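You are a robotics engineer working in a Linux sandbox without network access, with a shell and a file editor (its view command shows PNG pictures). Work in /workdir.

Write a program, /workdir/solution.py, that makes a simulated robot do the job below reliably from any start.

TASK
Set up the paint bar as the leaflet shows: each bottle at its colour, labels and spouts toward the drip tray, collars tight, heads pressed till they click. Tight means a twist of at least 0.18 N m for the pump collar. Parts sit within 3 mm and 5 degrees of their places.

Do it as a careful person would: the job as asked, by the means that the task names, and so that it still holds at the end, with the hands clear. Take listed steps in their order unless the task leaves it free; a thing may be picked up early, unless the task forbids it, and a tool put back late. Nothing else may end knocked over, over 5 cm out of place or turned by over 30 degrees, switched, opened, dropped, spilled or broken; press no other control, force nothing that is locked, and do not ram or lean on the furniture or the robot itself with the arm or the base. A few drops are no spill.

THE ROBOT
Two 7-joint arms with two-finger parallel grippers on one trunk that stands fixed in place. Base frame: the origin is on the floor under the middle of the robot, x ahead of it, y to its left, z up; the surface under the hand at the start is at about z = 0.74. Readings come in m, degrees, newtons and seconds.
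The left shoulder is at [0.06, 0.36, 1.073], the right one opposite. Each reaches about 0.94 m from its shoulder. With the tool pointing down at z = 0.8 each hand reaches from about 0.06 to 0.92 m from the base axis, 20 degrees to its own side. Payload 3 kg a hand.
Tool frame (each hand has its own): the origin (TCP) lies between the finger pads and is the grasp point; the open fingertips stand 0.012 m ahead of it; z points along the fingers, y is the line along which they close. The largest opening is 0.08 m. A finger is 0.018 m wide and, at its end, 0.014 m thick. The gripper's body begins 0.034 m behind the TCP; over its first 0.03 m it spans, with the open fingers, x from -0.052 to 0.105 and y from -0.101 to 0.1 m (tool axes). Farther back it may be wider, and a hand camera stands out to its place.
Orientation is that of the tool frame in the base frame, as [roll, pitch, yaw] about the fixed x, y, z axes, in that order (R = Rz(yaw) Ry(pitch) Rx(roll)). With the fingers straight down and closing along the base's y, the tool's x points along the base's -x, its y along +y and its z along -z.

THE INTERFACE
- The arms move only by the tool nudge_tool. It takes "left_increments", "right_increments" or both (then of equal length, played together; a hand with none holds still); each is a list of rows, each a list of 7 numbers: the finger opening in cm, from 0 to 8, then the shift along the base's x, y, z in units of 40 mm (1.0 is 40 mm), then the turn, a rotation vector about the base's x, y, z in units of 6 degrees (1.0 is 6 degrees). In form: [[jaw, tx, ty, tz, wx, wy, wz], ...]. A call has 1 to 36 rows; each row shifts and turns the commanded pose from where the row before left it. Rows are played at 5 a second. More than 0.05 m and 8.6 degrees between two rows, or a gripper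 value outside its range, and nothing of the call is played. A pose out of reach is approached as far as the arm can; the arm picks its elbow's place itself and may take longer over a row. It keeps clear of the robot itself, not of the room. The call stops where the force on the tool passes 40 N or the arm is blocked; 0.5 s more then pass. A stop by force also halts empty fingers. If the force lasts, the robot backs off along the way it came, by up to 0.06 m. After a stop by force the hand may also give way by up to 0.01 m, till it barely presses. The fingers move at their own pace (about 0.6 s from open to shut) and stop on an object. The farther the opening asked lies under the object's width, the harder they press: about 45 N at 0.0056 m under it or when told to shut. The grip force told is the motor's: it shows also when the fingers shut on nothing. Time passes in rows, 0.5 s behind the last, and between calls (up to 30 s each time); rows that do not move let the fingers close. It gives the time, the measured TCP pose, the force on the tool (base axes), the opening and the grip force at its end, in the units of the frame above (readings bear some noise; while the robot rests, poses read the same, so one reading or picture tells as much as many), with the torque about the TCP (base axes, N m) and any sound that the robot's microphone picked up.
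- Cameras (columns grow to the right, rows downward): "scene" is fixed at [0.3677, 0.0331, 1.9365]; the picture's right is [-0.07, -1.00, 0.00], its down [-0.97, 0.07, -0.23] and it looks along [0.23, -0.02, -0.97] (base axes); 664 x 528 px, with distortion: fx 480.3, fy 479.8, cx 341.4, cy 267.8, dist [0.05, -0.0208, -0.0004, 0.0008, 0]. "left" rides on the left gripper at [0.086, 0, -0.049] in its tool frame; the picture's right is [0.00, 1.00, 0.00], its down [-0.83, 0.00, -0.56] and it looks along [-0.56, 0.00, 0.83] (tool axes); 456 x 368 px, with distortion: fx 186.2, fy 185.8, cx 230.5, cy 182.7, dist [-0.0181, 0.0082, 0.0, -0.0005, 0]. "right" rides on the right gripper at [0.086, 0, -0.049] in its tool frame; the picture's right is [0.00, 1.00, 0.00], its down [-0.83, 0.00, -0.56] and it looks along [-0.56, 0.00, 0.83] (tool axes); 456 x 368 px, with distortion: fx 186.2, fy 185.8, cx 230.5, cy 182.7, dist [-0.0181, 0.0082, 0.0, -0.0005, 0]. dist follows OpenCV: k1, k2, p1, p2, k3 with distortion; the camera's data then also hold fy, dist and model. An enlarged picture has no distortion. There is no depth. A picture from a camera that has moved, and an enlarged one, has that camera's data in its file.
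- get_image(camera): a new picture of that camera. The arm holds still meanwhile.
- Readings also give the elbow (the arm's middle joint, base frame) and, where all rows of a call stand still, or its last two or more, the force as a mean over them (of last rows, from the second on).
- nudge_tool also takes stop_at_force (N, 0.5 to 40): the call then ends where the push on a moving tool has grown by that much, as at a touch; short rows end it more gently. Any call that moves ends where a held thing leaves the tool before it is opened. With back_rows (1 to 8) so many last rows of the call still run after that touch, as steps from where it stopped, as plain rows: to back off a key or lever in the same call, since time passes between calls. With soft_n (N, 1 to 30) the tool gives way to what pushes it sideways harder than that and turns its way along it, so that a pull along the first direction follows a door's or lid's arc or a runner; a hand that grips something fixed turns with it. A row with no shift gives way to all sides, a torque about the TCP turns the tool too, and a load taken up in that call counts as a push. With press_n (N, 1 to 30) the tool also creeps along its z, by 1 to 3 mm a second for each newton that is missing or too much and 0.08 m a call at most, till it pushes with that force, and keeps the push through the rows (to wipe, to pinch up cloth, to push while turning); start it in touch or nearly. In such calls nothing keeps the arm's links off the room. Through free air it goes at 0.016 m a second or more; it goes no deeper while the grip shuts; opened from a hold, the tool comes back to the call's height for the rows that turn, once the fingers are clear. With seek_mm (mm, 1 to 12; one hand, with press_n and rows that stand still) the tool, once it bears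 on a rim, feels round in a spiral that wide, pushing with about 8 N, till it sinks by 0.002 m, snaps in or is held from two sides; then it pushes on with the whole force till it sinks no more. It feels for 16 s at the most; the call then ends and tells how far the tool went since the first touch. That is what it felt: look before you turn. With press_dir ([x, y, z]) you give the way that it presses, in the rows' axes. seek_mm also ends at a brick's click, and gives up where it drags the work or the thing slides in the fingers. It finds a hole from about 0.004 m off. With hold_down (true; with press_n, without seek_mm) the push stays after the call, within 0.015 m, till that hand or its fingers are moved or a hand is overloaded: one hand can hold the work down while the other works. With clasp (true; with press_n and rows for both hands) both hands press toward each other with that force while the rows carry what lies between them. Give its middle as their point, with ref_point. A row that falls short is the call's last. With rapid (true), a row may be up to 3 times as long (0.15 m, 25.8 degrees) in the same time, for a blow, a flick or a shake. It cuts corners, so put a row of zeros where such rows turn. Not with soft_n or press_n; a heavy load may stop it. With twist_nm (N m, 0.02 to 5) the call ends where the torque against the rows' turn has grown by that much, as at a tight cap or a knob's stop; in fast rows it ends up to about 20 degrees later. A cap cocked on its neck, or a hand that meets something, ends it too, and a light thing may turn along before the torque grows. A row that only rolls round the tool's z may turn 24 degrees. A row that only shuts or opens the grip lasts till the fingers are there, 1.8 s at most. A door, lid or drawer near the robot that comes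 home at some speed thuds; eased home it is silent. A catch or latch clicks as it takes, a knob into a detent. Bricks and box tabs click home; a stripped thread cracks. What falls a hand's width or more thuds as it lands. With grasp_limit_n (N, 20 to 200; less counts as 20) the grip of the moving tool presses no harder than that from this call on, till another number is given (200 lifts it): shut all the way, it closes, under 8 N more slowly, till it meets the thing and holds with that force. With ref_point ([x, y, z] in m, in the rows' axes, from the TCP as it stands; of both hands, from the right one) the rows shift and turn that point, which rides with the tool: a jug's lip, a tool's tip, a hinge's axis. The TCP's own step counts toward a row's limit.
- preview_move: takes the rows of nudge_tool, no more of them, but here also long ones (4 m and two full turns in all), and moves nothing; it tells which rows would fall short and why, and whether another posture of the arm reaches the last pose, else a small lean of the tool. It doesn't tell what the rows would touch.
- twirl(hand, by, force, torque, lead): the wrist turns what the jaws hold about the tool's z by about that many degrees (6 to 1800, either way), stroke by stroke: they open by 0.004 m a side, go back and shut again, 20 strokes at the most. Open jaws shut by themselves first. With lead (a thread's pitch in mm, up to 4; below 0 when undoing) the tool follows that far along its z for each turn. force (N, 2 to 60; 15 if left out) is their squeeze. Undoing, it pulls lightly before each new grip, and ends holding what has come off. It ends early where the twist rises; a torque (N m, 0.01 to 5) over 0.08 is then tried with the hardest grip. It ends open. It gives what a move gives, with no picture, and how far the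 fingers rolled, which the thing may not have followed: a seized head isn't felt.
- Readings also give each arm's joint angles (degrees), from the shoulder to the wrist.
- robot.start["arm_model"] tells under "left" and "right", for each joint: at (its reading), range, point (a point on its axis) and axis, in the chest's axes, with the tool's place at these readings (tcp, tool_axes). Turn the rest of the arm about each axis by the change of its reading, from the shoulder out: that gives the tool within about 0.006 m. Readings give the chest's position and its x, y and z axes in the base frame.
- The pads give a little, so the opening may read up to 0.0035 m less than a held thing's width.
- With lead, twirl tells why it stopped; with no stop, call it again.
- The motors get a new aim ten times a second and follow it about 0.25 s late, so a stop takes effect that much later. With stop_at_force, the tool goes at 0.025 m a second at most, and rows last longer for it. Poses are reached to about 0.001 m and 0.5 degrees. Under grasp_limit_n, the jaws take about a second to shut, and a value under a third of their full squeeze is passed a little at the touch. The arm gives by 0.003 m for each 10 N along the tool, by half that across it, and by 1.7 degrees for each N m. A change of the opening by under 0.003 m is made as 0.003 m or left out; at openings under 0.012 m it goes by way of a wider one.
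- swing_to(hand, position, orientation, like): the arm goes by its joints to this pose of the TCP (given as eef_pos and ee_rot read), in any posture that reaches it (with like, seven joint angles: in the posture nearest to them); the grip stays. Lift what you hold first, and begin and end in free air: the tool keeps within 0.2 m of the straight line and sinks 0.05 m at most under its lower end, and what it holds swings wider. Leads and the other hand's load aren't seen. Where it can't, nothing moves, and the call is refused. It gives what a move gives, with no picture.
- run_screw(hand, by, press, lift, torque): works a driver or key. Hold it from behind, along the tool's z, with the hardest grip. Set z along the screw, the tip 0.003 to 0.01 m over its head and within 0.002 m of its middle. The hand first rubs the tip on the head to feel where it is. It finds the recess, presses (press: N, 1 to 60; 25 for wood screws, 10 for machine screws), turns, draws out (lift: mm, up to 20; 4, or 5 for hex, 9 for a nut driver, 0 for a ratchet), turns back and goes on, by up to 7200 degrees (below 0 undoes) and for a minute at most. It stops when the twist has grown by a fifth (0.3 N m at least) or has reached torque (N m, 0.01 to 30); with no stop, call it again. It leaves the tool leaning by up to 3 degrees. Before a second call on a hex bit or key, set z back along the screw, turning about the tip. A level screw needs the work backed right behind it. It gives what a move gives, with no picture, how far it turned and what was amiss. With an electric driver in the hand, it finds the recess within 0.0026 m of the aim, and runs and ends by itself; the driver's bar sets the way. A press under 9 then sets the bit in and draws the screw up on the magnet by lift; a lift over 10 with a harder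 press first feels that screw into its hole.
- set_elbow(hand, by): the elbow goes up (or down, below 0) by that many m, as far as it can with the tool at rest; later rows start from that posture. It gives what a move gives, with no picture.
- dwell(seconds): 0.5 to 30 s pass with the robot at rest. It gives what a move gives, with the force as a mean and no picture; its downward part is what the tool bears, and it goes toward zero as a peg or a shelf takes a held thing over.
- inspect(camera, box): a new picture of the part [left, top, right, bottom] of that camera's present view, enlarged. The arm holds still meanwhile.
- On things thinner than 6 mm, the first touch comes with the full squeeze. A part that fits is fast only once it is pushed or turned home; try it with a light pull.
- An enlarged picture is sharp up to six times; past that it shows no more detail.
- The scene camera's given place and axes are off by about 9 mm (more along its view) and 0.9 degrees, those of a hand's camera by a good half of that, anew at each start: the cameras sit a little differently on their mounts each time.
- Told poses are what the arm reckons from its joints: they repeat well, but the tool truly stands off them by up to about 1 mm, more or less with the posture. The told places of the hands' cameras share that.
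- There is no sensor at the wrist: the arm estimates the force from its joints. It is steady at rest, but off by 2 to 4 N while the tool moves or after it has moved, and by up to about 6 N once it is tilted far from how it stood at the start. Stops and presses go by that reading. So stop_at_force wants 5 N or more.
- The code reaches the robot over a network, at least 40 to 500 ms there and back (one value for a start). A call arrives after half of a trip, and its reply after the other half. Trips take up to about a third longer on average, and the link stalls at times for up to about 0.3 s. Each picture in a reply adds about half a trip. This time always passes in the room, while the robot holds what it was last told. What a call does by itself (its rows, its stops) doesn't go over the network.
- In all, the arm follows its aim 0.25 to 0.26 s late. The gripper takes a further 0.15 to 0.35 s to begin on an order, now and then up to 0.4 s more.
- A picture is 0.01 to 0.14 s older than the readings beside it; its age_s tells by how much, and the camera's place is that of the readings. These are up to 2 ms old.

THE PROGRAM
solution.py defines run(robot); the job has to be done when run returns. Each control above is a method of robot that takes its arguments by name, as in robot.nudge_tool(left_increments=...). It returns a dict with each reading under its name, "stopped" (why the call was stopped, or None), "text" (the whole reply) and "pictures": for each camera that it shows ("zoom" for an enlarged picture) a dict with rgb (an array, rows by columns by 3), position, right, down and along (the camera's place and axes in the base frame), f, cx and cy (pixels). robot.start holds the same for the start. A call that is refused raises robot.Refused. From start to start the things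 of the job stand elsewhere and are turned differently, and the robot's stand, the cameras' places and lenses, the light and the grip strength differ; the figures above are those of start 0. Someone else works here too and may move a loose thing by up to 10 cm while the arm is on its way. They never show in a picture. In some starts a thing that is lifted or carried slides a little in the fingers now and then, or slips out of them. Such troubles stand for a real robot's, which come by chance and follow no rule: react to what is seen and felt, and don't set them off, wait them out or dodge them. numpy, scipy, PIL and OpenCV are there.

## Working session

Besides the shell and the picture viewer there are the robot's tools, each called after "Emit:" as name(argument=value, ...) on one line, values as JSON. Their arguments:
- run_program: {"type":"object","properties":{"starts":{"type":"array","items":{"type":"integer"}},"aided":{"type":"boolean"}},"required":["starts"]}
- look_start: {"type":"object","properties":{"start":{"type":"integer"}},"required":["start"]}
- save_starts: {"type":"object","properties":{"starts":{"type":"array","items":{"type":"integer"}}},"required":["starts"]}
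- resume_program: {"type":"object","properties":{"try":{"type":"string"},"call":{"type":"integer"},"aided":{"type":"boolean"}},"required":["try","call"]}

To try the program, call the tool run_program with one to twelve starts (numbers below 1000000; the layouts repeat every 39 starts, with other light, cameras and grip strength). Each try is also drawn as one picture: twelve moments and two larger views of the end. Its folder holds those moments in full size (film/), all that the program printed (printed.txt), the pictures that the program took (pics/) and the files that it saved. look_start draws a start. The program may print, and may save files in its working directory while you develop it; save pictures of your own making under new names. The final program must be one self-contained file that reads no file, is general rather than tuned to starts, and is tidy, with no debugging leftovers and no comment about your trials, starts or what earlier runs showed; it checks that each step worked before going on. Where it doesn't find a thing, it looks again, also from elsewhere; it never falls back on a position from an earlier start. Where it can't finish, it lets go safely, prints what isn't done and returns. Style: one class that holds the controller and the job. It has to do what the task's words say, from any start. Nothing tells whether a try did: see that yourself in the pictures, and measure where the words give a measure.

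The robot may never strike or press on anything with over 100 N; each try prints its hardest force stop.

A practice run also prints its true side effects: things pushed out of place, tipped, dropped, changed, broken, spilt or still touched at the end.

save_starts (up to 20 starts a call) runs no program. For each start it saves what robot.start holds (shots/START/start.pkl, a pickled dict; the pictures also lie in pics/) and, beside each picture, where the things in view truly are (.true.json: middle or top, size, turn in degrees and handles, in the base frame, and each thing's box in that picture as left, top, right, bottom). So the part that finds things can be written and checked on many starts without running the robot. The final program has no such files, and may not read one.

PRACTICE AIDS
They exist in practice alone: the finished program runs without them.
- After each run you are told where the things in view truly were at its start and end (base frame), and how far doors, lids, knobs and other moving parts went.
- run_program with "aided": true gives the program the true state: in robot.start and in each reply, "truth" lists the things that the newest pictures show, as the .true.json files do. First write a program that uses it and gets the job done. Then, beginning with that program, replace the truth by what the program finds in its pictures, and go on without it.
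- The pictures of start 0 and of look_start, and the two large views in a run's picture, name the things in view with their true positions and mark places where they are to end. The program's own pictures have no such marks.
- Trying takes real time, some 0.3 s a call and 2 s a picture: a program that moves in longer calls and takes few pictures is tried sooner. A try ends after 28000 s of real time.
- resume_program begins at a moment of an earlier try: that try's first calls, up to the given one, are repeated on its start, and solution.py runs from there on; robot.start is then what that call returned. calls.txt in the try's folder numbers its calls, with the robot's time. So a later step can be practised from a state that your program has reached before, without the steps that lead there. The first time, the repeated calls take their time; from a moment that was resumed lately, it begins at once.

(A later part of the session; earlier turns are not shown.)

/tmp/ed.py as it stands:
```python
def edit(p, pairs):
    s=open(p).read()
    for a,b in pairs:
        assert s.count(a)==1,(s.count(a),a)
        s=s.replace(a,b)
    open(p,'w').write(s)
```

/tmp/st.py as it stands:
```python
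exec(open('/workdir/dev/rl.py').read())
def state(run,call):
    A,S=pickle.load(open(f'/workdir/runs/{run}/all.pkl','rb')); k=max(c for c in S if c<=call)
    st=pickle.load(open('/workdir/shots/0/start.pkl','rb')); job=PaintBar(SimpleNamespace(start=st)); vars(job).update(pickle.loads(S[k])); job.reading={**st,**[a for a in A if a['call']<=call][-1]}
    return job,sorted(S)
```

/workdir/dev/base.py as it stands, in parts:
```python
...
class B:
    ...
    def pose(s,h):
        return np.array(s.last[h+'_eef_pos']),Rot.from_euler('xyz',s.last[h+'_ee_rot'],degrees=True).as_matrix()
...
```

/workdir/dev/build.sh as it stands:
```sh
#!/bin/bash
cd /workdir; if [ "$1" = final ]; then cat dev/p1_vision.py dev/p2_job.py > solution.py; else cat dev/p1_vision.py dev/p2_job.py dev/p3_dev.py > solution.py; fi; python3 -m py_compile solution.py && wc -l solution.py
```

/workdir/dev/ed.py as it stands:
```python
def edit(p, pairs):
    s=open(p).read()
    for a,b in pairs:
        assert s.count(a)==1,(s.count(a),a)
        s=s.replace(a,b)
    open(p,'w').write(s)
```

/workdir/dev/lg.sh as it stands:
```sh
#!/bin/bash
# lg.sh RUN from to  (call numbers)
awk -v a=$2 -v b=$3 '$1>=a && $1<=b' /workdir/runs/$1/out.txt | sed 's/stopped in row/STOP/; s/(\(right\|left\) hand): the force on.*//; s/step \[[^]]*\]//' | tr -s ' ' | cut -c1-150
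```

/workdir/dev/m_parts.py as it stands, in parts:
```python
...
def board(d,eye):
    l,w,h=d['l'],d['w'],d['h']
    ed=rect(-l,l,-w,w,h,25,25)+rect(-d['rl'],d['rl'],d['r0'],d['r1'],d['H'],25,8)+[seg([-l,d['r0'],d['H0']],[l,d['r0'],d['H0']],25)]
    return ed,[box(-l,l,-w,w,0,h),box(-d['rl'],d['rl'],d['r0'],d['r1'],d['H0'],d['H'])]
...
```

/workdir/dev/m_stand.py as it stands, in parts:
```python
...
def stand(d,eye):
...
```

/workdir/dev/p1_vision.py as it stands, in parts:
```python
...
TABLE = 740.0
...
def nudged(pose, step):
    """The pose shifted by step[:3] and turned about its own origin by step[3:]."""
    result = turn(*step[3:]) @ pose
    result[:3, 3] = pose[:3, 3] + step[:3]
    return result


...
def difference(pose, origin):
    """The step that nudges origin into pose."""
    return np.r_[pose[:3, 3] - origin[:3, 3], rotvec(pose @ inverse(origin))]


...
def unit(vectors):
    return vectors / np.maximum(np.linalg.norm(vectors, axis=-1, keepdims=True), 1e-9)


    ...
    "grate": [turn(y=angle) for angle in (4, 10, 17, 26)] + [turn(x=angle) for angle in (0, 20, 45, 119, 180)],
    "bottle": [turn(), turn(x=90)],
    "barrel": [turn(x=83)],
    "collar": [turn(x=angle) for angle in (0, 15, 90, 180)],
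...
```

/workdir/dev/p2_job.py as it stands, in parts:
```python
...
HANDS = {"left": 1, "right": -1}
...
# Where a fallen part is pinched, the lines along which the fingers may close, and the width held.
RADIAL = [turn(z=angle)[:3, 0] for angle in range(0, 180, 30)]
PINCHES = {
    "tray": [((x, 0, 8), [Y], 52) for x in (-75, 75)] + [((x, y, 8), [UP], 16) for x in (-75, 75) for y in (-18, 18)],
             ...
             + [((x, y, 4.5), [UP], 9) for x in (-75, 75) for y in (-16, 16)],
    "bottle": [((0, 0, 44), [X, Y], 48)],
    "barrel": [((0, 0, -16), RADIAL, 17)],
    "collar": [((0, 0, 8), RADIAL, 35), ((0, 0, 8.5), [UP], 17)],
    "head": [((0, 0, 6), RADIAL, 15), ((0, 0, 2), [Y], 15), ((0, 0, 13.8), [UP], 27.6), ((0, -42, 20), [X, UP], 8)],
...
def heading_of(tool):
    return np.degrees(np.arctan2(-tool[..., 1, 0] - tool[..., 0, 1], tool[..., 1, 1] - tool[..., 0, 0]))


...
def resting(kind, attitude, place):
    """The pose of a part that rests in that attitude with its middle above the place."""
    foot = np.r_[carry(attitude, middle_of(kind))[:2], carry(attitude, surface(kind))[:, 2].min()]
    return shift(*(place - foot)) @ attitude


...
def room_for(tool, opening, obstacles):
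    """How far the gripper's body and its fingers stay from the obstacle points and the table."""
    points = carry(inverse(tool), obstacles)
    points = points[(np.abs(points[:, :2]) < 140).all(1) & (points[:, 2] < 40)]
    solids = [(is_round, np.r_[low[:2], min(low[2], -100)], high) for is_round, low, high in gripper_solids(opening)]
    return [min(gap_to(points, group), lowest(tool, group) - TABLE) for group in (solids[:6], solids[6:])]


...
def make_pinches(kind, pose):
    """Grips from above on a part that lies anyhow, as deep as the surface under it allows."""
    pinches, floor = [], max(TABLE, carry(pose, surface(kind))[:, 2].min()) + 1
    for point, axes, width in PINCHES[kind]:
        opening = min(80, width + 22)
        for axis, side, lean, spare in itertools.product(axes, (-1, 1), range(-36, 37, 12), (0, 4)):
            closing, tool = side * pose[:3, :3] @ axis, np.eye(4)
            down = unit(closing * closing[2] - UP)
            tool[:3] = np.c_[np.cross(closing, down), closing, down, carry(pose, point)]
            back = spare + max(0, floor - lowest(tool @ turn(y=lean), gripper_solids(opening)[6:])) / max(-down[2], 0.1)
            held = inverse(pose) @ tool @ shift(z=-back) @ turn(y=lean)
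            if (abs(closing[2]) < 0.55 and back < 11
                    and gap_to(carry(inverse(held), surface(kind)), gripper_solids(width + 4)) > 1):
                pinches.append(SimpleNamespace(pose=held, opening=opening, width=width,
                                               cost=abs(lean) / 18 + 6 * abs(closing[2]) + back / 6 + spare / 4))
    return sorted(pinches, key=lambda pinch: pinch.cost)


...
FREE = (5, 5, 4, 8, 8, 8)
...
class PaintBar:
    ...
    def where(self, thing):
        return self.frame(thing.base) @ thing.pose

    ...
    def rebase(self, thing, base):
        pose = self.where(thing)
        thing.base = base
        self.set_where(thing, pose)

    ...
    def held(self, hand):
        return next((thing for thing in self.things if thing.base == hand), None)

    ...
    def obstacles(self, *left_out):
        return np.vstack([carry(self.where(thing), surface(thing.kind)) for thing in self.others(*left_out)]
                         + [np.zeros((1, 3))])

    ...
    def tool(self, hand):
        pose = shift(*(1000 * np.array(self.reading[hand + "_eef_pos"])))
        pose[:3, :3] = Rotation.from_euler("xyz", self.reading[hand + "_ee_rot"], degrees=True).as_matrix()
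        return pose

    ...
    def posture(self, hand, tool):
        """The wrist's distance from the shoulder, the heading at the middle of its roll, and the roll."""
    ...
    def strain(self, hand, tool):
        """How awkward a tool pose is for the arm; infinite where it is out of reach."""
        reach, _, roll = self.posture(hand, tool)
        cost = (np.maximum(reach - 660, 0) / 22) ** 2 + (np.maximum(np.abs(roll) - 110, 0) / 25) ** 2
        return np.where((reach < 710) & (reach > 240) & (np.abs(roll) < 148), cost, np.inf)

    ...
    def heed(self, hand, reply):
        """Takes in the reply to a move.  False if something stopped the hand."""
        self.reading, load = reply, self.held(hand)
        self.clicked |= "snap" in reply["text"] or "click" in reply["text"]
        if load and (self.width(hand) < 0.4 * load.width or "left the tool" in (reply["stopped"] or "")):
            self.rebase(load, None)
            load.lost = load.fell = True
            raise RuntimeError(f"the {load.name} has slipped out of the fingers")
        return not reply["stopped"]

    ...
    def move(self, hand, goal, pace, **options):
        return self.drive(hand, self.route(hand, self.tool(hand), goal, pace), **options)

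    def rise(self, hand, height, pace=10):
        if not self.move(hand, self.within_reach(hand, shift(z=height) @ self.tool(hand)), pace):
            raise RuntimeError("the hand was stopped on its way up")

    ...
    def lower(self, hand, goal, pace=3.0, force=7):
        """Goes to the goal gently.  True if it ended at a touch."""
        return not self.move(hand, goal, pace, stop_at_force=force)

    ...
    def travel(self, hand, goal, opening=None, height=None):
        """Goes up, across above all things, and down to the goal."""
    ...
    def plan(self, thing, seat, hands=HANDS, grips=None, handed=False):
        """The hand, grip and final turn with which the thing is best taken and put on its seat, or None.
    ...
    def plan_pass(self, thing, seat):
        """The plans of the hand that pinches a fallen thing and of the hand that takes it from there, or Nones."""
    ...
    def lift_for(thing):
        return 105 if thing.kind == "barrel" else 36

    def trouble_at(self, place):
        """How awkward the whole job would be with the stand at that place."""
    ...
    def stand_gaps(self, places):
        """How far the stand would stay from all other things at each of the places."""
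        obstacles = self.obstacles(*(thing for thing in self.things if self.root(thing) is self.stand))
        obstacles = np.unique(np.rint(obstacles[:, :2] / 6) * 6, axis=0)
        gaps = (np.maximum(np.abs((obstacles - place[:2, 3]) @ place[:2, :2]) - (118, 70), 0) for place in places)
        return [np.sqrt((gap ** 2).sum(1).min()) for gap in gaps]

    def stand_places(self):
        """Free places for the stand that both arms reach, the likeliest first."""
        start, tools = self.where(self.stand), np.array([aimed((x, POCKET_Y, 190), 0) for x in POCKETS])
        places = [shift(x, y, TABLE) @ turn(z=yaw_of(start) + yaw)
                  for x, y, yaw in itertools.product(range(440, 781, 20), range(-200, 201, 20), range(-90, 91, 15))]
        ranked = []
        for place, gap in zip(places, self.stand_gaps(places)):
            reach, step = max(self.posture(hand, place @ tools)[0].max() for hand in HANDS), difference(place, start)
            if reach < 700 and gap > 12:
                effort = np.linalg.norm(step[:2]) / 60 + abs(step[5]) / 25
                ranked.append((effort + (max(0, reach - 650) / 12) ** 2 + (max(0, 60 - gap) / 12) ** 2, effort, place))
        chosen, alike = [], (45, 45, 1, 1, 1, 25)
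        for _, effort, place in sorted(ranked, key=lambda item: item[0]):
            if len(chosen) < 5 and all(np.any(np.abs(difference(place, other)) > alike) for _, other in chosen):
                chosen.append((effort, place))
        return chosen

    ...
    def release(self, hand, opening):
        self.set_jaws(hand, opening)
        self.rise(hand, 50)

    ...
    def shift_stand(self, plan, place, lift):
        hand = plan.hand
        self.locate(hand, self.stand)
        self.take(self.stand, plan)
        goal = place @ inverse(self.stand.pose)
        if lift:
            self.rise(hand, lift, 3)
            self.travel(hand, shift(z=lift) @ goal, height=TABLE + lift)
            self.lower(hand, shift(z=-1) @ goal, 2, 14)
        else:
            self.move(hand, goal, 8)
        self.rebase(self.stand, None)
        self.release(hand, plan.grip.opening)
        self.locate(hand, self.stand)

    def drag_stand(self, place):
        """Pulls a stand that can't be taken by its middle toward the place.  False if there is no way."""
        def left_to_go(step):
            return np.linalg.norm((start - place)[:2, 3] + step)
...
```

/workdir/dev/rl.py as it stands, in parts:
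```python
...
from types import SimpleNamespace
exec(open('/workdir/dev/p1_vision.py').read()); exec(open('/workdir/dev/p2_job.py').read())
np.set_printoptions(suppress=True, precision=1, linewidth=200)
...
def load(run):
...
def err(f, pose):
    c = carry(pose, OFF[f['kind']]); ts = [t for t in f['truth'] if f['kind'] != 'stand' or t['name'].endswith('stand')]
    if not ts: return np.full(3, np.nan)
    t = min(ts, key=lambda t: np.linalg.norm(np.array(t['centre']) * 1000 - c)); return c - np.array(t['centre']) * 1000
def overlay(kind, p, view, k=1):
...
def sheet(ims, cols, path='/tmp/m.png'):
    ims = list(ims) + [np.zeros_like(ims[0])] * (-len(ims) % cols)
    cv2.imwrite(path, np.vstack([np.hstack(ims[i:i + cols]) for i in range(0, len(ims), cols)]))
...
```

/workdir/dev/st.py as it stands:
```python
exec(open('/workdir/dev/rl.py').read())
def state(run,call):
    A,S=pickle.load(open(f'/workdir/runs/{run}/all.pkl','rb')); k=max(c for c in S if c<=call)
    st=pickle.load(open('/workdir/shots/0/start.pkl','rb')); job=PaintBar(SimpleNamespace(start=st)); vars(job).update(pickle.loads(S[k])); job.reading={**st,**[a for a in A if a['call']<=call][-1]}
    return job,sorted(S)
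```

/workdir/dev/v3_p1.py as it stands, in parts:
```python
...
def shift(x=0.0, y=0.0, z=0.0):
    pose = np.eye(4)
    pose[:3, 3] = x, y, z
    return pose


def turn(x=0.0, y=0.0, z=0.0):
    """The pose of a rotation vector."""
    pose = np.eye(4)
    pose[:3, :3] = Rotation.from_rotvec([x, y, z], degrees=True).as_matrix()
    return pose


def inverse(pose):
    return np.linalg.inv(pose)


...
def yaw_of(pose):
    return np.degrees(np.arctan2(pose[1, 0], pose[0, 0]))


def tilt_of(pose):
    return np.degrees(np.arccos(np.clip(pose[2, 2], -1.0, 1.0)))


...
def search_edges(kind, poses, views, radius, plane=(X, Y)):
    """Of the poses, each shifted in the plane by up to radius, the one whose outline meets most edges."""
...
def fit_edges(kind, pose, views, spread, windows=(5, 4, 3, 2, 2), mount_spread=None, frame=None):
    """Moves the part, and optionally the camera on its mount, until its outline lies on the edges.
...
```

View /workdir/runs/028_start1/film.png

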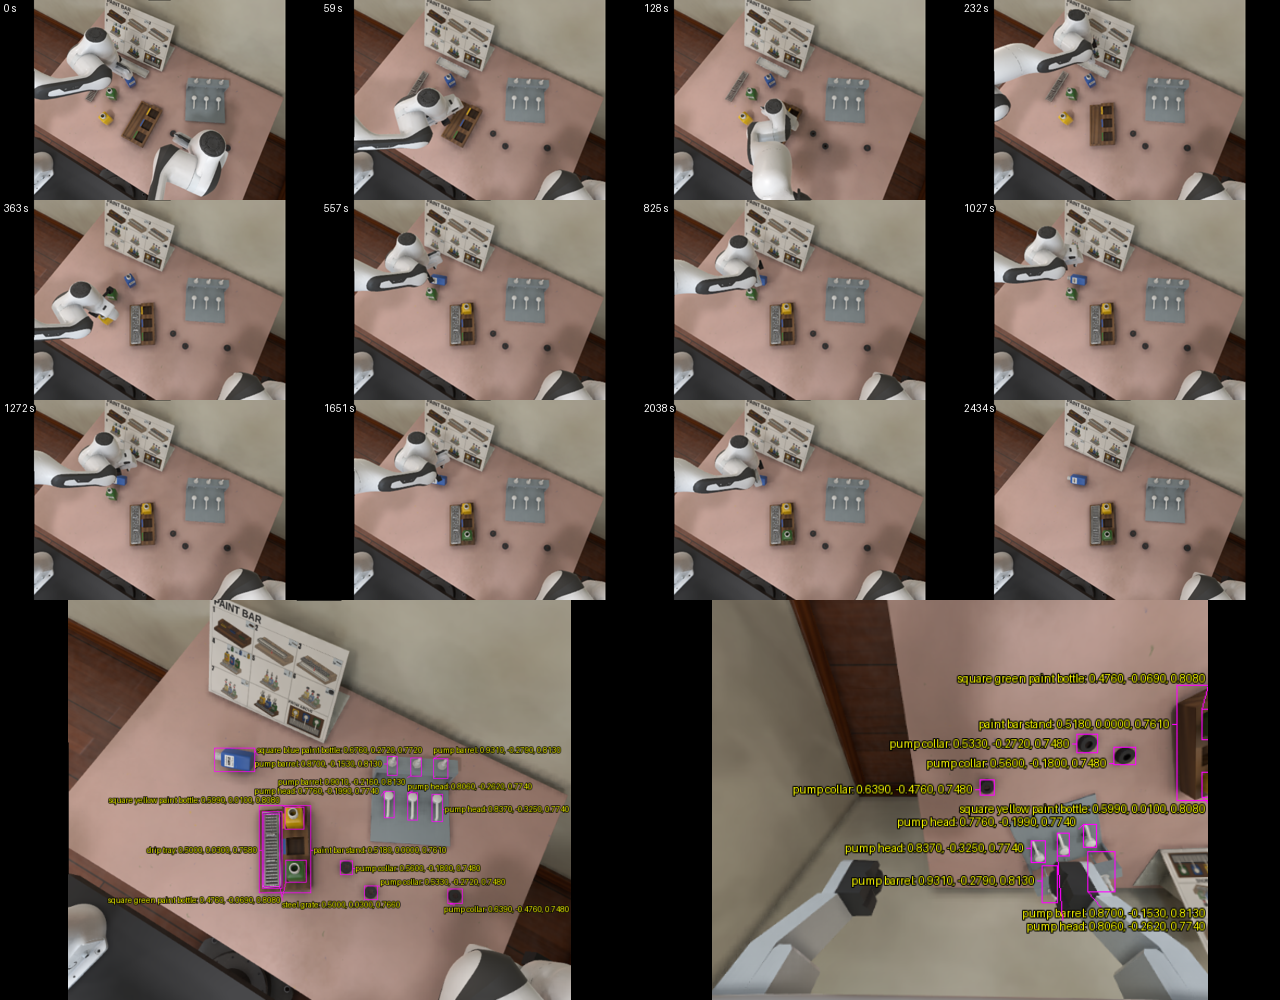

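```bash
cd /workdir; cat > /tmp/a.py <<'E'
exec(open('/workdir/dev/rl.py').read())
F,shot,shots=load('028_start1')
ims=[]
f=F[162]; print([t for t in f['truth'] if 'blue' in t['name']])
V=f['V']()
for v in V: ims.append(overlay('bottle',f['result'],v))
p=search_edges('bottle',[resting('bottle',turn(z=y)@turn(x=90)@turn(z=45),(676,272,740)) for y in range(0,360,5)],V,20)
r=fit_edges('bottle',p,V,FREE,(8,6,5,4,3,2,2)); print(r.share,r.weakest,err(f,r.pose),r.pose.round(2).tolist())
for v in V: ims.append(overlay('bottle',r.pose,v))
sheet(ims,3)
E
python3 /tmp/a.py; dev/lg.sh 028_start3 370 560 | grep -v "joints\|board\|leaflet\|tray n\|grate\|stand n\|collar\| n8 \|bottle" | head -70
```

```text
[{'name': 'square blue paint bottle', 'centre': [0.676, 0.272, 0.772], 'size': [0.048, 0.048, 0.112], 'yaw': 19.0, 'tilt': 90, 'foot_top_z': [0.738, 0.806]}]
0.8194842406876791 0.7017199304141625 [-0.6 -0.4  0. ] [[-0.66, 0.68, -0.33, 693.77], [-0.24, 0.23, 0.94, 218.73], [0.71, 0.7, 0.01, 771.49], [0.0, 0.0, 0.0, 1.0]]
370 671 . right 9 [ 862.5 -352.8 855.2] F [-0.1, 0.0, 2.2] T [0.04, 0.01, -0.02] w 0.0359 
374 679 put barrel13 right 210
375 683 . right 31 [ 688.6 -69.9 1026.2] F [1.3, -1.3, 1.2] T [-0.03, 0.12, -0.05] w 0.0 STOP 17 (right hand): the held thing left the tool; the comma
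375 683 !! the barrel has slipped out of the fingers
377 686 install barrel13
377 686 hunt barrel13
377 686 survey
407 743 fit#169 barrel n3 q 0.19/0.16 at [ 744.4 -104.5 757. ] 0.9 err [ 4. 14.7 3.1] tilt 80.1/83
407 743 fit#170 barrel n3 q 0.93/0.84 at [ 757. -111.5 752.1] 49.7 err [-0.1 -0.1 -0.4] tilt 83.7/83
417 766 fit#174 barrel n3 q 0.71/0.64 at [ 757. -112. 752.5] 49.7 err [-0.1 -0.6 -0.2] tilt 83.2/83
417 766 fit#175 barrel n3 q 0.71/0.65 at [ 757. -112.1 752.5] 49.7 err [-0.1 -0.6 -0.2] tilt 83.2/83
417 766 plan_pass barrel13 
417 766 -> None | None
417 766 !! there is no way to take the barrel
417 766 install barrel13
427 790 fit#179 barrel n3 q 0.69/0.61 at [ 757.2 -111.4 751.9] 50.1 err [ 0.1 -0.1 -0.4] tilt 84.3/83
427 790 fit#180 barrel n3 q 0.70/0.61 at [ 757.2 -111.4 751.9] 50.1 err [ 0.1 -0.1 -0.4] tilt 84.3/83
427 790 plan_pass barrel13 
427 790 -> None | None
427 790 !! there is no way to take the barrel
427 790 install barrel13
437 814 fit#184 barrel n3 q 0.86/0.82 at [ 756.9 -111.7 752.6] 49.7 err [-0.2 -0.3 0.1] tilt 83.4/83
437 814 fit#185 barrel n3 q 0.85/0.82 at [ 756.9 -111.7 752.7] 49.6 err [-0.2 -0.3 0.1] tilt 83.4/83
437 814 plan_pass barrel13 
437 814 -> None | None
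437 814 !! there is no way to take the barrel
437 814 install barrel13
447 838 fit#189 barrel n3 q 0.86/0.81 at [ 757. -111.7 752.7] 49.6 err [-0. -0.2 0.1] tilt 83.2/83
447 838 fit#190 barrel n3 q 0.85/0.81 at [ 757. -111.7 752.7] 49.6 err [-0. -0.2 0.1] tilt 83.2/83
447 838 plan_pass barrel13 
447 838 -> None | None
447 838 !! there is no way to take the barrel
447 838 install barrel13
457 862 fit#194 barrel n3 q 0.70/0.63 at [ 756.7 -111.9 752.9] 49.7 err [-0.3 -0.5 0.3] tilt 83.3/83
457 862 fit#195 barrel n3 q 0.70/0.63 at [ 756.7 -111.9 753. ] 49.7 err [-0.3 -0.5 0.3] tilt 83.3/83
457 862 plan_pass barrel13 
457 862 -> plan(right cost 8.3 at [ -0. 8.1 -15.1] head -90 lean 71 yaw 0) | plan(left cost 3.0 at [ 0. 0. 18.9] head 90 lean 12 yaw 60)
463 881 take barrel13 plan(right cost 8.3 at [ -0. 8.1 -15.1] head -90 lean 71 yaw 0)
465 887 fit#199 barrel n1 q 0.96/0.76 at [ 756.9 -111.8 753. ] 49.6 err [-0.2 -0.4 0.3] tilt 83.3/83
465 887 fit#200 barrel n4 q 0.76/0.71 at [ 756.8 -111.9 752.9] 49.6 err [-0.2 -0.4 0.3] tilt 83.4/83
469 892 . right 7 [ 743.8 -101.3 759.7] F [1.6, 0.9, 2.8] T [-0.25, 0.08, 0.1] w 0.0393 
473 901 pass_over barrel13 plan(right cost 8.3 at [ -0. 8.1 -15.1] head -90 lean 71 yaw 0) plan(left cost 3.0 at [ 0. 0. 18.9] head 90 lean 12 yaw 60)
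474 906 . right 27 [ 489.8 -499. 1106.5] F [0.2, 0.3, 2.2] T [-0.16, -0.02, 0.06] w 0.0 STOP 25 (right hand): the held thing left the tool; the comman
474 906 !! the barrel has slipped out of the fingers
478 912 install barrel13
478 912 hunt barrel13
478 912 survey
501 949 . swing_to []
507 964 fit#219 barrel n3 q 0.21/0.13 at [ 567.1 -514.3 750.5] 4.2 err [31.4 6.9 -2.7] tilt 81.9/83
507 964 fit#220 barrel n3 q 0.90/0.76 at [ 554.8 -504.2 753. ] 75.6 err [-0.8 0.3 0.4] tilt 83.4/83
522 994 fit#224 barrel n3 q 0.88/0.65 at [ 555.5 -504.4 752.2] 75.5 err [-0.1 0.1 -0.4] tilt 83.4/83
522 994 fit#225 barrel n3 q 0.87/0.64 at [ 555.5 -504.4 752.2] 75.5 err [-0.1 0.1 -0.4] tilt 83.4/83
522 994 plan_pass barrel13 
522 994 -> plan(right cost 2.1 at [ -0. 6.7 -15.2] head -90 lean 83 yaw 0) | plan(left cost 3.0 at [ 0. 0. 17.] head 90 lean 0 yaw 60)
529 1012 take barrel13 plan(right cost 2.1 at [ -0. 6.7 -15.2] head -90 lean 83 yaw 0)
531 1016 fit#229 barrel n1 q 0.98/0.71 at [ 556. -504.7 752.3] 75.5 err [ 0.4 -0.2 -0.3] tilt 83.4/83
531 1016 fit#230 barrel n4 q 0.88/0.66 at [ 555.5 -504.5 752.3] 75.5 err [-0.1 0.1 -0.4] tilt 83.3/83
533 1020 . right 7 [ 540. -500.8 757. ] F [0.2, 0.8, 0.7] T [-0.35, -0.02, -0.19] w 0.0388 
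538 1029 pass_over barrel13 plan(right cost 2.1 at [ -0. 6.7 -15.2] head -90 lean 83 yaw 0) plan(left cost 3.0 at [ 0. 0. 17.] head 90 lean 0 yaw 60)
540 1034 meet barrel13 plan(right cost 2.1 at [ -0. 6.7 -15.2] head -90 lean 83 yaw 0) plan(left cost 3.0 at [ 0. 0. 17.] head 90 lean 0 yaw 60)
541 1037 . swing_to []
542 1040 . swing_to []
548 1047 fit#231 barrel n2 q 0.91/0.72 at [ 520.3 0.4 1110.5] 179.6 err [ 0. 0.6 -0.4] tilt 44.8/45
548 1047 fit#232 barrel n2 q 0.91/0.72 at [ 520.3 0.4 1110.5] 179.6 err [ 0. 0.6 -0.4] tilt 44.8/45
548 1047 fit#233 barrel n2 q 0.90/0.72 at [ 520.3 0.4 1110.5] 179.6 err [ 0. 0.6 -0.4] tilt 44.8/45
552 1053 . left 7 [ 516.3 11. 1123.1] F [0.2, 2.6, 3.2] T [-0.08, 0.16, 0.0] w 0.0363 
560 1066 . swing_to []
```

View /tmp/m.png

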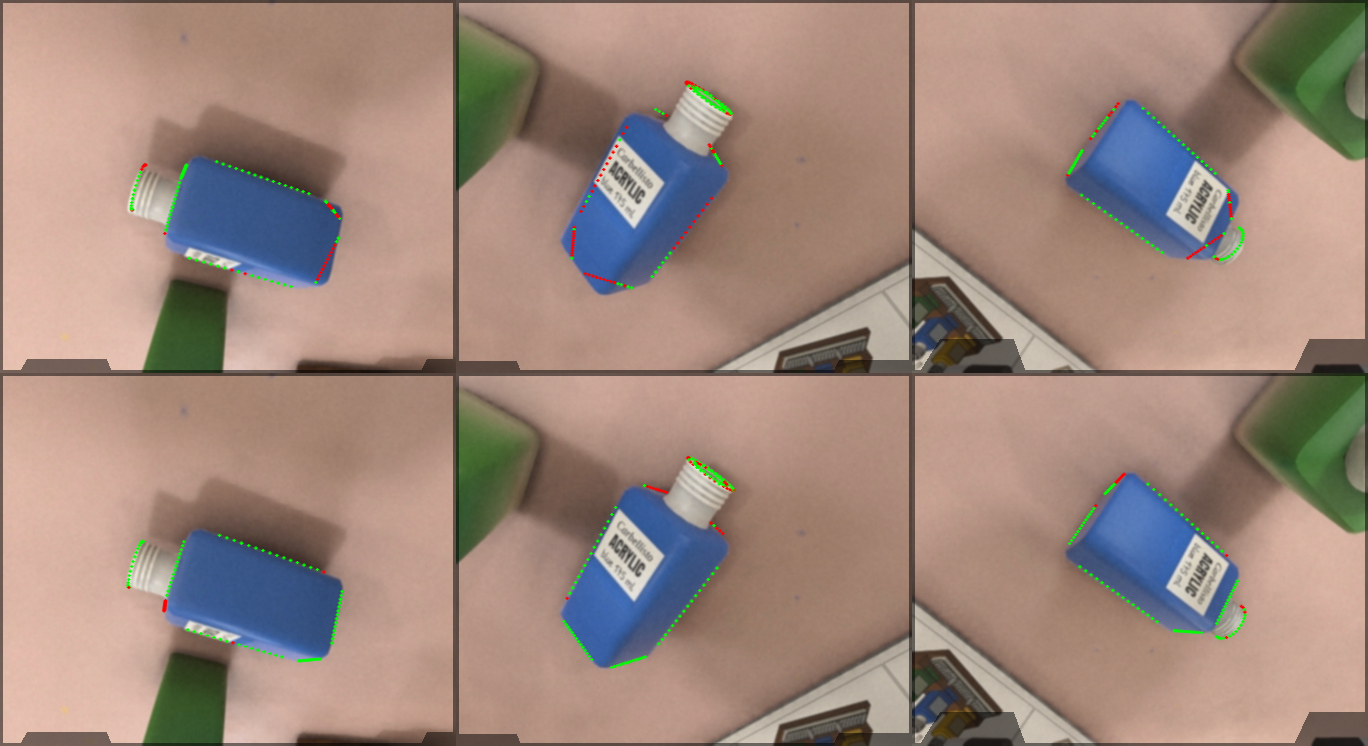

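```bash
cd /workdir; dev/lg.sh 028_start10 665 790 | grep -v "joints\|board\|leaflet\|tray n\|grate\|stand n\| n8 \|bottle" | awk '!/fit#/ || NR%4==0' | head -40; cat > /tmp/a.py <<'E'
exec(open('/workdir/dev/st.py').read()); import time
def why(job,th):
    lying=job.where(th); ob=job.obstacles(th); print(th.name,lying[:3,3],lying[:3,2].round(2))
    for p in make_pinches(th.kind,lying)[:60]:
        t=lying@p.pose
        r=np.min([room_for(shift(z=z)@t,p.opening,ob) for z in (0,30)],axis=0)
        print('  at',p.pose[:3,3],'head %.0f lean %.0f cost %.1f'%(heading_of(t),180-tilt_of(t),p.cost),'room',r,[ (h,np.array(job.posture(h,t))[[0,2]].round().tolist(),float(job.strain(h,shift(z=job.lift_for(th))@t).round(1))) for h in HANDS])
job,S=state('028_start3',418); why(job,job.things[13]); print(job.board.pose[:3,3],yaw_of(job.board.pose),job.stand.pose[:3,3],yaw_of(job.stand.pose))
E
python3 /tmp/a.py | cut -c1-200
```

```text
668 1338 put collar10 right 120
669 1340 . right 26 [ 520.5 -352.8 942.3] F [-0.5, -0.3, -1.4] T [0.09, -0.09, -0.05] w 0.0 STOP 10 (right hand): the held thing left the tool; the co
669 1340 !! the collar has slipped out of the fingers
671 1344 install collar10
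671 1344 hunt collar10
671 1344 survey
703 1405 fit#235 collar n3 q 0.86/0.81 at [ 563.5 -371.2 739.7] -100.5 err [-0.7 0.7 0.2] tilt 1.4/0
709 1416 fit#239 barrel n2 q 0.86/0.80 at [370.6 -0.5 863.8] -83.9 err [-0.3 -0.5 0.3] tilt 0.1/0
715 1431 fit#243 collar n3 q 0.92/0.88 at [ 563.6 -371.5 739.3] -132.9 err [-0.5 0.4 -0.2] tilt 0.8/0
715 1431 plan_pass collar10 
715 1431 -> None | None
715 1431 !! there is no way to take the collar
715 1431 install collar10
721 1442 fit#247 barrel n2 q 0.90/0.84 at [370.7 -0.3 863.6] -83.9 err [-0.3 -0.3 0.1] tilt 0.1/0
730 1460 fit#251 collar n3 q 0.87/0.83 at [ 563.5 -371.4 738.6] 64.9 err [-0.6 0.6 -0.9] tilt 0.6/0
730 1460 take collar10 plan(right cost 19.0 at [ 0. 0. 20.6] head -30 lean 30 yaw 270)
737 1475 . right 4 [ 563.3 -371.8 759.5] F [0.2, -0.3, 0.2] T [0.03, -0.09, 0.28] w 0.0479 
742 1483 put collar10 right 270
745 1491 hold moved [ 0.1 -0.1 1.1 -0.6 0.3 0. ]
747 1491 fit#261 barrel n1 q 0.95/0.62 at [370.7 0.2 863.8] -83.7 err [-0.3 0.1 0.3] tilt 0.2/0
751 1500 . right 17 [370.7 -0.4 882.9] F [1.6, -1.3, -0.3] T [0.2, 0.02, 0.16] w 0.034 
752 1502 . right 9 [370.7 -0.9 879.5] F [0.6, -2.1, -0.5] T [0.27, 0.04, 0.18] w 0.034 STOP 5 
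754 1505 tighten right collar10
barrel [ 861.5 -352.8  835.9] [ 0. -0.  1.]
[ 793.7 -258.7  740. ] -107.1090404368744 [599.7  79.4 740. ] 99.28566584293364
```

```bash
cd /workdir; cat > /tmp/w.py <<'E'
exec(open('/workdir/dev/st.py').read()); import time
def why(job,th,n=40):
    lying=job.where(th); ob=job.obstacles(th); print(th.name,lying[:3,3],lying[:3,2].round(2),'board',(inverse(job.board.pose)@lying)[:3,3],(inverse(job.board.pose)@lying)[:3,2].round(2).tolist())
    for p in make_pinches(th.kind,lying)[:n]:
        t=lying@p.pose
        r=np.min([room_for(shift(z=z)@t,p.opening,ob) for z in (0,30)],axis=0)
        print('  at',p.pose[:3,3],'head %.0f lean %.0f cost %.1f'%(heading_of(t),180-tilt_of(t),p.cost),'room',r,[ (h,np.array(job.posture(h,t))[[0,2]].round().tolist(),float(job.strain(h,shift(z=job.lift_for(th))@t).round(1))) for h in HANDS])
def case(run,call,n,k):
    job,S=state(run,call); F,_,_=load(run); th=job.things[k]; th.base=None; th.pose=F[n]['result']; th.fell=True; return job,th
E
cat > /tmp/a.py <<'E'
exec(open('/tmp/w.py').read())
why(*case('028_start3',418,175,13),24); why(*case('028_start10',716,243,10),10)
E
python3 /tmp/a.py | cut -c1-200
```

```text
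barrel [ 757.  -112.1  752.5] [ 0.8 -0.6  0.1] board [-129.4  -78.3   12.5] [0.39, 0.91, 0.12]
  at [ -0.    2.5 -15.7] head 140 lean 0 cost 0.4 room [9.3 0. ] [('left', [747.0, -141.0], inf), ('right', [654.0, 74.0], 0.0)]
  at [ -0.    2.5 -15.7] head -40 lean 0 cost 0.4 room [30.2  0. ] [('left', [747.0, 39.0], inf), ('right', [654.0, -106.0], 0.0)]
  at [ -0.    4.4 -15.5] head 140 lean 12 cost 1.4 room [0. 0.] [('left', [789.0, -141.0], inf), ('right', [675.0, 74.0], 0.1)]
  at [ -0.    4.4 -15.5] head 140 lean 12 cost 1.4 room [31.2  0. ] [('left', [710.0, -141.0], 4.5), ('right', [637.0, 74.0], 0.0)]
  at [ -0.    4.4 -15.5] head -40 lean 12 cost 1.4 room [8.7 0. ] [('left', [710.0, 39.0], 3.0), ('right', [637.0, -106.0], 0.0)]
  at [ -0.    4.4 -15.5] head -40 lean 12 cost 1.4 room [24.6  0. ] [('left', [789.0, 39.0], inf), ('right', [675.0, -106.0], 0.1)]
  at [ -0.    6.4 -15.2] head 140 lean 0 cost 2.1 room [13.1  0. ] [('left', [746.0, -141.0], inf), ('right', [654.0, 74.0], 0.0)]
  at [ -0.    6.4 -15.2] head -40 lean 0 cost 2.1 room [34.2  0. ] [('left', [746.0, 39.0], inf), ('right', [654.0, -106.0], 0.0)]
  at [ -0.    5.7 -15.3] head 140 lean 24 cost 2.3 room [0. 0.] [('left', [834.0, -141.0], inf), ('right', [699.0, 74.0], 2.0)]
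  at [ -0.    5.7 -15.3] head 140 lean 24 cost 2.3 room [31.4  0. ] [('left', [682.0, -141.0], 1.6), ('right', [624.0, 74.0], 0.0)]
  at [ -0.    5.7 -15.3] head -40 lean 24 cost 2.3 room [0. 0.] [('left', [682.0, 39.0], 0.0), ('right', [624.0, -106.0], 0.0)]
  at [ -0.    5.7 -15.3] head -40 lean 24 cost 2.3 room [18.9  0. ] [('left', [834.0, 39.0], inf), ('right', [699.0, -106.0], 2.0)]
  at [ -0.    8.4 -15. ] head 140 lean 12 cost 3.1 room [0.  0.1] [('left', [788.0, -141.0], inf), ('right', [675.0, 74.0], 0.1)]
  at [ -0.    8.4 -15. ] head 140 lean 12 cost 3.1 room [35.1  0. ] [('left', [709.0, -141.0], 4.5), ('right', [636.0, 74.0], 0.0)]
  at [ -0.    8.4 -15. ] head -40 lean 12 cost 3.1 room [12.6  0. ] [('left', [709.0, 39.0], 2.9), ('right', [636.0, -106.0], 0.0)]
  at [ -0.    8.4 -15. ] head -40 lean 12 cost 3.1 room [26.6  0.1] [('left', [788.0, 39.0], inf), ('right', [675.0, -106.0], 0.1)]
  at [ -0.    9.7 -14.9] head 140 lean 24 cost 4.0 room [0.  0.5] [('left', [834.0, -141.0], inf), ('right', [699.0, 74.0], 2.0)]
  at [ -0.    9.7 -14.9] head 140 lean 24 cost 4.0 room [35.  0.] [('left', [681.0, -141.0], 1.6), ('right', [623.0, 74.0], 0.0)]
  at [ -0.    9.7 -14.9] head -40 lean 24 cost 4.0 room [0. 0.] [('left', [681.0, 39.0], 0.0), ('right', [623.0, -106.0], 0.0)]
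  at [ -0.    9.7 -14.9] head -40 lean 24 cost 4.0 room [19.7  0.5] [('left', [834.0, 39.0], inf), ('right', [699.0, -106.0], 2.0)]
  at [ -0.   10.3 -14.8] head 140 lean 36 cost 4.7 room [-7.8  0. ] [('left', [881.0, -141.0], inf), ('right', [726.0, 74.0], inf)]
  at [ -0.   10.3 -14.8] head -40 lean 36 cost 4.7 room [14.2  0. ] [('left', [881.0, 39.0], inf), ('right', [726.0, -106.0], inf)]
collar [ 563.6 -371.5  739.3] [-0. -0.  1.] board [143.1  81.   -0.6] [0.01, -0.0, 1.0]
  at [-0.1  0.  13.8] head 47 lean 0 cost 1.0 room [0. 1.] [('left', [808.0, 148.0], inf), ('right', [431.0, 3.0], 0.0)]
  at [-0.1  0.  13.8] head -133 lean 0 cost 1.0 room [0. 1.] [('left', [808.0, -32.0], inf), ('right', [431.0, -177.0], inf)]
  at [-0.1 -0.  14. ] head 77 lean 0 cost 1.0 room [0. 1.] [('left', [807.0, 178.0], inf), ('right', [430.0, 33.0], 0.0)]
  at [-0.1 -0.  14. ] head -103 lean 0 cost 1.0 room [0. 1.] [('left', [807.0, -2.0], inf), ('right', [430.0, -147.0], 2.1)]
  at [-0.1  0.  14. ] head 17 lean 0 cost 1.1 room [0. 0.] [('left', [809.0, 118.0], inf), ('right', [431.0, -27.0], 0.0)]
  at [-0.1  0.  14. ] head -163 lean 0 cost 1.1 room [0. 0.] [('left', [809.0, -62.0], inf), ('right', [431.0, 153.0], inf)]
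  at [-0.  -0.  14.2] head 107 lean 1 cost 1.1 room [0. 0.] [('left', [807.0, -152.0], inf), ('right', [429.0, 63.0], 0.0)]
  at [-0.  -0.  14.2] head -73 lean 1 cost 1.1 room [0. 0.] [('left', [807.0, 28.0], inf), ('right', [429.0, -117.0], 0.1)]
  at [-0.   0.  14.2] head -13 lean 1 cost 1.1 room [0. 0.] [('left', [810.0, 88.0], inf), ('right', [430.0, -57.0], 0.0)]
  at [-0.   0.  14.2] head 167 lean 1 cost 1.1 room [0. 0.] [('left', [810.0, -92.0], inf), ('right', [430.0, 123.0], 0.3)]
```

```bash
cd /workdir; cat dev/e4.py; cat > /tmp/a.py <<'E'
import pickle,glob,numpy as np,re
for d in sorted(glob.glob('/workdir/runs/02[578]_start*')):
    A,S=pickle.load(open(d+'/all.pkl','rb')); L=open(d+'/out.txt').read().split('\n')
    for i,l in enumerate(L):
        if 'take stand0' in l:
            c=int(l.split()[0]); zs=[]
            for a in A[c:c+14]:
                for h in('left','right'):
                    rows=a['args'].get(h+'_increments')
                    if rows and rows[0][0]==0: zs.append(np.cumsum([r[3]*40 for r in rows]).max())
            print(d[-11:],'stand lift',np.round(zs).tolist())
    for i,l in enumerate(L):
        if 'has slipped' in l:
            c=int(l.split()[0]); a=A[c-1]; h='left' if 'left_increments' in a['args'] else 'right'
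            lift=max(k for k in range(c) if 'grasp_limit_n' in A[k]['args'])
            print('     ',d[-11:],l.split('!!')[1][:22],'t after grip %.1f'%(a['t']-A[lift]['t']),'moved',(np.array(a[h+'_eef_pos'])-A[lift][h+'_eef_pos']).round(3)*1000)
E
python3 /tmp/a.py
```

```text
# experiment: tray and grate are dropped once on their way; then a head
_put = PaintBar.put; _dropped = set()
def _put2(self, thing, seat, hand, yaw=0.0):
    if seat is thing.seat and thing.number not in _dropped:
        _dropped.add(thing.number); rng = _S.rng
        here = self.tool(hand); end = shift(z=40) @ self.goal(seat, yaw) @ inverse(thing.pose)
        way = self.route(hand, here, end, 10); goal = way[int(rng.uniform(0.45, 0.999) * len(way))]
        goal = shift(z=self.safe_height() - self.underside(hand, goal)) @ goal
        self.travel(hand, goal)
        self.drive(hand, [], opening=min(80, self.width(hand) + 12), rest=5)
        self.drive(hand, [], opening=0, rest=5)
    return _put(self, thing, seat, hand, yaw)
PaintBar.put = _put2
def _main(job):
    _S.rng = np.random.default_rng(int(1e4 * abs(job.reading['left_eef_pos'][0])))
    job.persist(job.look_round)
    for thing in (job.tray, job.grate):
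        thing.done = job.persist(job.install, thing)
        if not thing.done: break
    job.persist(job.withdraw)
/025_start1 stand lift [0.0, 12.0, 0.0, -2.0]
      /025_start1  the collar has slippe t after grip 5.5 moved [-41. 186. 184.]
025_start17 stand lift [0.0, 12.0, 0.0, -2.0]
      025_start17  the collar has slippe t after grip 4.9 moved [  3.  54. 184.]
025_start41 stand lift [0.0, 12.0, 0.0, -2.0]
      025_start41  the green bottle has  t after grip 4.1 moved [ 36. -51. 154.]
025_start42 stand lift [0.0, 12.0, 0.0, -2.0]
      025_start42  the head has slipped  t after grip 5.3 moved [ 56. 111. 182.]
025_start43 stand lift [0.0, 12.0, 41.0, -2.0]
025_start45 stand lift [0.0, 12.0, 2.0, -2.0]
      025_start46  the collar has slippe t after grip 5.4 moved [ 41. 157. 183.]
025_start47 stand lift [0.0, 12.0, 22.0, -2.0]
025_start50 stand lift [0.0, 12.0, -0.0, -2.0]
025_start52 stand lift [0.0, 12.0, 121.0, -2.0]
025_start54 stand lift [0.0, 12.0, 1.0, -2.0]
      /025_start7  the yellow bottle has t after grip 4.2 moved [ -2. -10. 155.]
      /025_start7  the head has slipped  t after grip 17.9 moved [  0.   0. 114.]
      /025_start7  the head has slipped  t after grip 12.9 moved [  -4. -530.   22.]
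/027_start0 stand lift [0.0, 12.0, 1.0, -2.0]
      /027_start0  the collar has slippe t after grip 5.3 moved [120. 131. 183.]
027_start42 stand lift [0.0, 12.0, 1.0, -2.0]
      027_start46  the tray has slipped  t after grip 7.3 moved [-224. -288.  121.]
027_start52 stand lift [0.0, 12.0, 121.0, -2.0]
      027_start52  the tray has slipped  t after grip 4.3 moved [-37. -27. 154.]
      027_start52  the blue bottle has s t after grip 4.9 moved [-19. -66. 155.]
027_start56 stand lift [0.0, 12.0, 1.0, -2.0]
027_start57 stand lift [0.0, -0.0]
027_start57 stand lift [0.0, 12.0, 1.0, -2.0]
/028_start0 stand lift [0.0, 12.0, 1.0, -2.0]
      /028_start0  the grate has slipped t after grip 3.5 moved [ -1.  -0. 132.]
      /028_start0  the collar has slippe t after grip 4.3 moved [ 52.  59. 183.]
/028_start1 stand lift [0.0, 12.0, 2.0, -2.0]
      /028_start1  the blue bottle has s t after grip 3.4 moved [  0.  -0. 104.]
028_start10 stand lift [0.0, -0.0]
028_start10 stand lift [0.0, 12.0, 122.0, -2.0]
      028_start10  the collar has slippe t after grip 4.6 moved [-29.  69. 183.]
/028_start3 stand lift [0.0, 12.0, 1.0, -2.0]
      /028_start3  the barrel has slippe t after grip 8.5 moved [-174.  283.  171.]
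      /028_start3  the barrel has slippe t after grip 9.9 moved [-255. -397.  347.]
028_start44 stand lift [0.0, 12.0, 2.0]
      028_start44  the stand has slipped t after grip 3.5 moved [-38.   3.  20.]
028_start52 stand lift [0.0, 12.0, 121.0, -2.0]
028_start54 stand lift [0.0, 12.0, -0.0, -2.0]
      028_start54  the yellow bottle has t after grip 2.0 moved [-1. -0. 36.]
028_start56 stand lift [0.0, 12.0, 1.0, -2.0]
```

```bash
cd /workdir; cat > /tmp/e.py <<'E'
exec(open('/workdir/dev/ed.py').read())
edit('/workdir/dev/p1_vision.py',[
('''    "bottle": [turn(), turn(x=90)],
''','''    "bottle": [turn(), turn(x=90) @ turn(z=45), turn(x=90)],
''')])
edit('/workdir/dev/p2_job.py',[
("for angle in range(0, 180, 30)]\nPINCHES","for angle in range(0, 180, 15)]\nPINCHES"),
('''    "bottle": [((0, 0, 44), [X, Y], 48)],
    "barrel": [((0, 0, -16), RADIAL, 17)],
''','''    "bottle": [((0, 0, 44), [X, Y], 48), ((0, 0, 44), [unit(X + Y), unit(X - Y)], 63)],
    "barrel": [((0, 0, -16), RADIAL, 17), ((0, 0, -52), RADIAL, 6)],
'''),
("range(-36, 37, 12), (0, 4)):","range(-36, 37, 12), (0, 3.5, 7)):"),
("            load.lost = load.fell = True\n","            load.lost = load.fell = load is not self.stand\n"),
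('''        goal = place @ inverse(self.stand.pose)
        if lift:
            self.rise(hand, lift, 3)
            self.travel(hand, shift(z=lift) @ goal, height=TABLE + lift)
            self.lower(hand, shift(z=-1) @ goal, 2, 14)
        else:
            self.move(hand, goal, 8)
        self.rebase(self.stand, None)
        self.release(hand, plan.grip.opening)
''','''        goal = place @ inverse(self.stand.pose)
        try:
            if lift:
                self.rise(hand, lift, 3)
                self.travel(hand, shift(z=lift) @ goal, height=TABLE + lift)
            else:
                self.move(hand, goal, 8)
        finally:
            if lift and self.held(hand):
                self.lower(hand, shift(z=TABLE - 1 - self.where(self.stand)[2, 3]) @ self.tool(hand), 2, 14)
            self.rebase(self.stand, None)
            self.stand.pose[2, 3] = TABLE
        self.release(hand, plan.grip.opening)
'''),
('''        for place, gap in zip(places, self.stand_gaps(places)):
''','''        halfway = [nudged(start, difference(place, start) / 2) for place in places]
        for place, gap, passage in zip(places, self.stand_gaps(places), self.stand_gaps(halfway)):
'''),
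("effort = np.linalg.norm(step[:2]) / 60 + abs(step[5]) / 25\n","effort = np.linalg.norm(step[:2]) / 60 + abs(step[5]) / 25 + 5 * (passage < 10)\n"),
])
E
python3 /tmp/e.py; dev/build.sh; awk 'length>120' dev/p1_vision.py dev/p2_job.py; cat > /tmp/a.py <<'E'
exec(open('/tmp/w.py').read())
for a in (('028_start3',418,175,13),('028_start10',716,243,10)):
    job,th=case(*a); t0=time.time(); r=job.plan_pass(th,th.seat); print(len(make_pinches(th.kind,th.pose)),[(p.hand,round(p.cost,1),p.grip.pose[:3,3]) if p else None for p in r],time.time()-t0)
job,th=case('028_start1',300,162,6); th.pose=resting('bottle',turn(z=19)@turn(x=90)@turn(z=45),(676,272,740)); print(th.pose[:3,3])
t0=time.time(); r=job.plan_pass(th,th.seat); print(len(make_pinches(th.kind,th.pose)),[(p.hand,round(p.cost,1),p.grip.pose[:3,3],p.grip.width) if p else None for p in r],time.time()-t0)
for run in ('028_start52','028_start10','025_start43'):
    job,S=state(run,55); t0=time.time(); print(run,[(round(e,1),p[:2,3],round(yaw_of(p)),round(job.trouble_at(p))) for e,p in job.stand_places()],time.time()-t0)
E
python3 /tmp/a.py
```

```text
1842 solution.py
41 [('right', np.float64(3.1), array([ -0. ,  10.2, -50.8])), ('left', np.float64(0.0), array([ 0.,  0., 17.]))] 0.8099009990692139
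192 [None, None] 0.7766671180725098
[660.9 315.7 770.4]
14 [None, None] 0.10132908821105957
028_start52 [(np.float64(5.4), array([520., 120.]), -10, 21), (np.float64(5.5), array([440., 120.]), -40, 21), (np.float64(6.8), array([440., 140.]), -10, 21), (np.float64(8.4), array([440.,  80.]), 35, 22), (np.float64(1.5), array([640.,  60.]), -55, 22)] 3.7693469524383545
028_start10 [(np.float64(11.8), array([540.,  40.]), 174, 41), (np.float64(12.5), array([460.,  40.]), -171, 30), (np.float64(14.1), array([440.,  60.]), 159, 34), (np.float64(12.3), array([520.,  60.]), -156, 28), (np.float64(12.2), array([580.,  80.]), -141, 90)] 4.0948309898376465
025_start43 [(np.float64(11.2), array([440.,  40.]), -55, 23), (np.float64(12.6), array([440., -20.]), -25, 28), (np.float64(12.6), array([440., -20.]), -145, 39)] 3.1814796924591064
```

```bash
cd /workdir; cat > /tmp/a.py <<'E'
exec(open('/tmp/w.py').read())
job,th=case('028_start1',300,162,6); th.pose=resting('bottle',turn(z=19)@turn(x=-90)@turn(z=45),(676,272,740)); why(job,th,14)
job,th=case('028_start10',716,243,10); lying=th.pose; ob=job.obstacles(th); R=[]
for p in make_pinches('collar',lying):
    t=lying@p.pose; r=np.min([room_for(shift(z=z)@t,p.opening,ob) for z in (0,30)],axis=0); R.append((r[0],r[1],heading_of(t),180-tilt_of(t),p.pose[2,3],float(job.strain('right',t))))
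for r in sorted(R)[-8:]: print(np.array(r))
print(job.plan(th,th.seat))
E
python3 /tmp/a.py | cut -c1-200
```

```text
blue bottle [691.1 228.3 770.4] [-0.3  0.9  0. ] board [-492.    94.2   30.5] [-0.99, 0.12, 0.0]
  at [ 0. -0. 44.] head 109 lean 0 cost 0.0 room [ 0.  10.9] [('left', [544.0, 162.0], inf), ('right', [799.0, 18.0], inf)]
  at [ 0. -0. 44.] head -71 lean 0 cost 0.0 room [ 0.  10.9] [('left', [544.0, -18.0], 0.0), ('right', [799.0, -162.0], inf)]
  at [-2.5 -2.5 44. ] head 109 lean 0 cost 1.5 room [ 0.  10.9] [('left', [543.0, 162.0], inf), ('right', [799.0, 18.0], inf)]
  at [-2.5 -2.5 44. ] head -71 lean 0 cost 1.5 room [ 0.  10.9] [('left', [543.0, -18.0], 0.0), ('right', [799.0, -162.0], inf)]
  at [-2.5 -2.5 44. ] head 109 lean 12 cost 2.1 room [ 0.  10.6] [('left', [563.0, 162.0], inf), ('right', [782.0, 18.0], inf)]
  at [-2.5 -2.5 44. ] head 109 lean 12 cost 2.1 room [ 0.  11.5] [('left', [527.0, 162.0], inf), ('right', [819.0, 18.0], inf)]
  at [-2.5 -2.5 44. ] head -71 lean 12 cost 2.1 room [ 0.  11.5] [('left', [527.0, -18.0], 0.0), ('right', [819.0, -162.0], inf)]
  at [-2.5 -2.5 44. ] head -71 lean 12 cost 2.1 room [ 0.  10.6] [('left', [563.0, -18.0], 0.0), ('right', [782.0, -162.0], inf)]
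  at [-4.9 -4.9 44. ] head 109 lean 0 cost 2.9 room [ 0.  10.9] [('left', [543.0, 162.0], inf), ('right', [798.0, 18.0], inf)]
  at [-4.9 -4.9 44. ] head -71 lean 0 cost 2.9 room [ 0.  10.9] [('left', [543.0, -18.0], 0.0), ('right', [798.0, -162.0], inf)]
  at [-4.9 -4.9 44. ] head 109 lean 12 cost 3.6 room [ 0.  10.6] [('left', [563.0, 162.0], inf), ('right', [782.0, 18.0], inf)]
  at [-4.9 -4.9 44. ] head 109 lean 12 cost 3.6 room [ 0.  11.5] [('left', [527.0, 162.0], inf), ('right', [818.0, 18.0], inf)]
  at [-4.9 -4.9 44. ] head -71 lean 12 cost 3.6 room [ 0.  11.5] [('left', [527.0, -18.0], 0.0), ('right', [818.0, -162.0], inf)]
  at [-4.9 -4.9 44. ] head -71 lean 12 cost 3.6 room [ 0.  10.6] [('left', [563.0, -18.0], 0.0), ('right', [782.0, -162.0], inf)]
[   0.     4.5 -102.9    0.3   17.5    2.1]
[ 0.   4.5 77.1  0.3 17.5  0. ]
[   0.     4.5 -117.9    0.1   17.3    inf]
[ 0.   4.5 62.1  0.1 17.3  0. ]
[ 0.8  0.1 32.  24.  17.1  0. ]
[ 1.   1.  62.1 24.  17.1  0. ]
[ 1.6  0.  92.2 24.  17.3  0. ]
[ 2.6  1.  77.1 24.  17.2  0. ]
None
```

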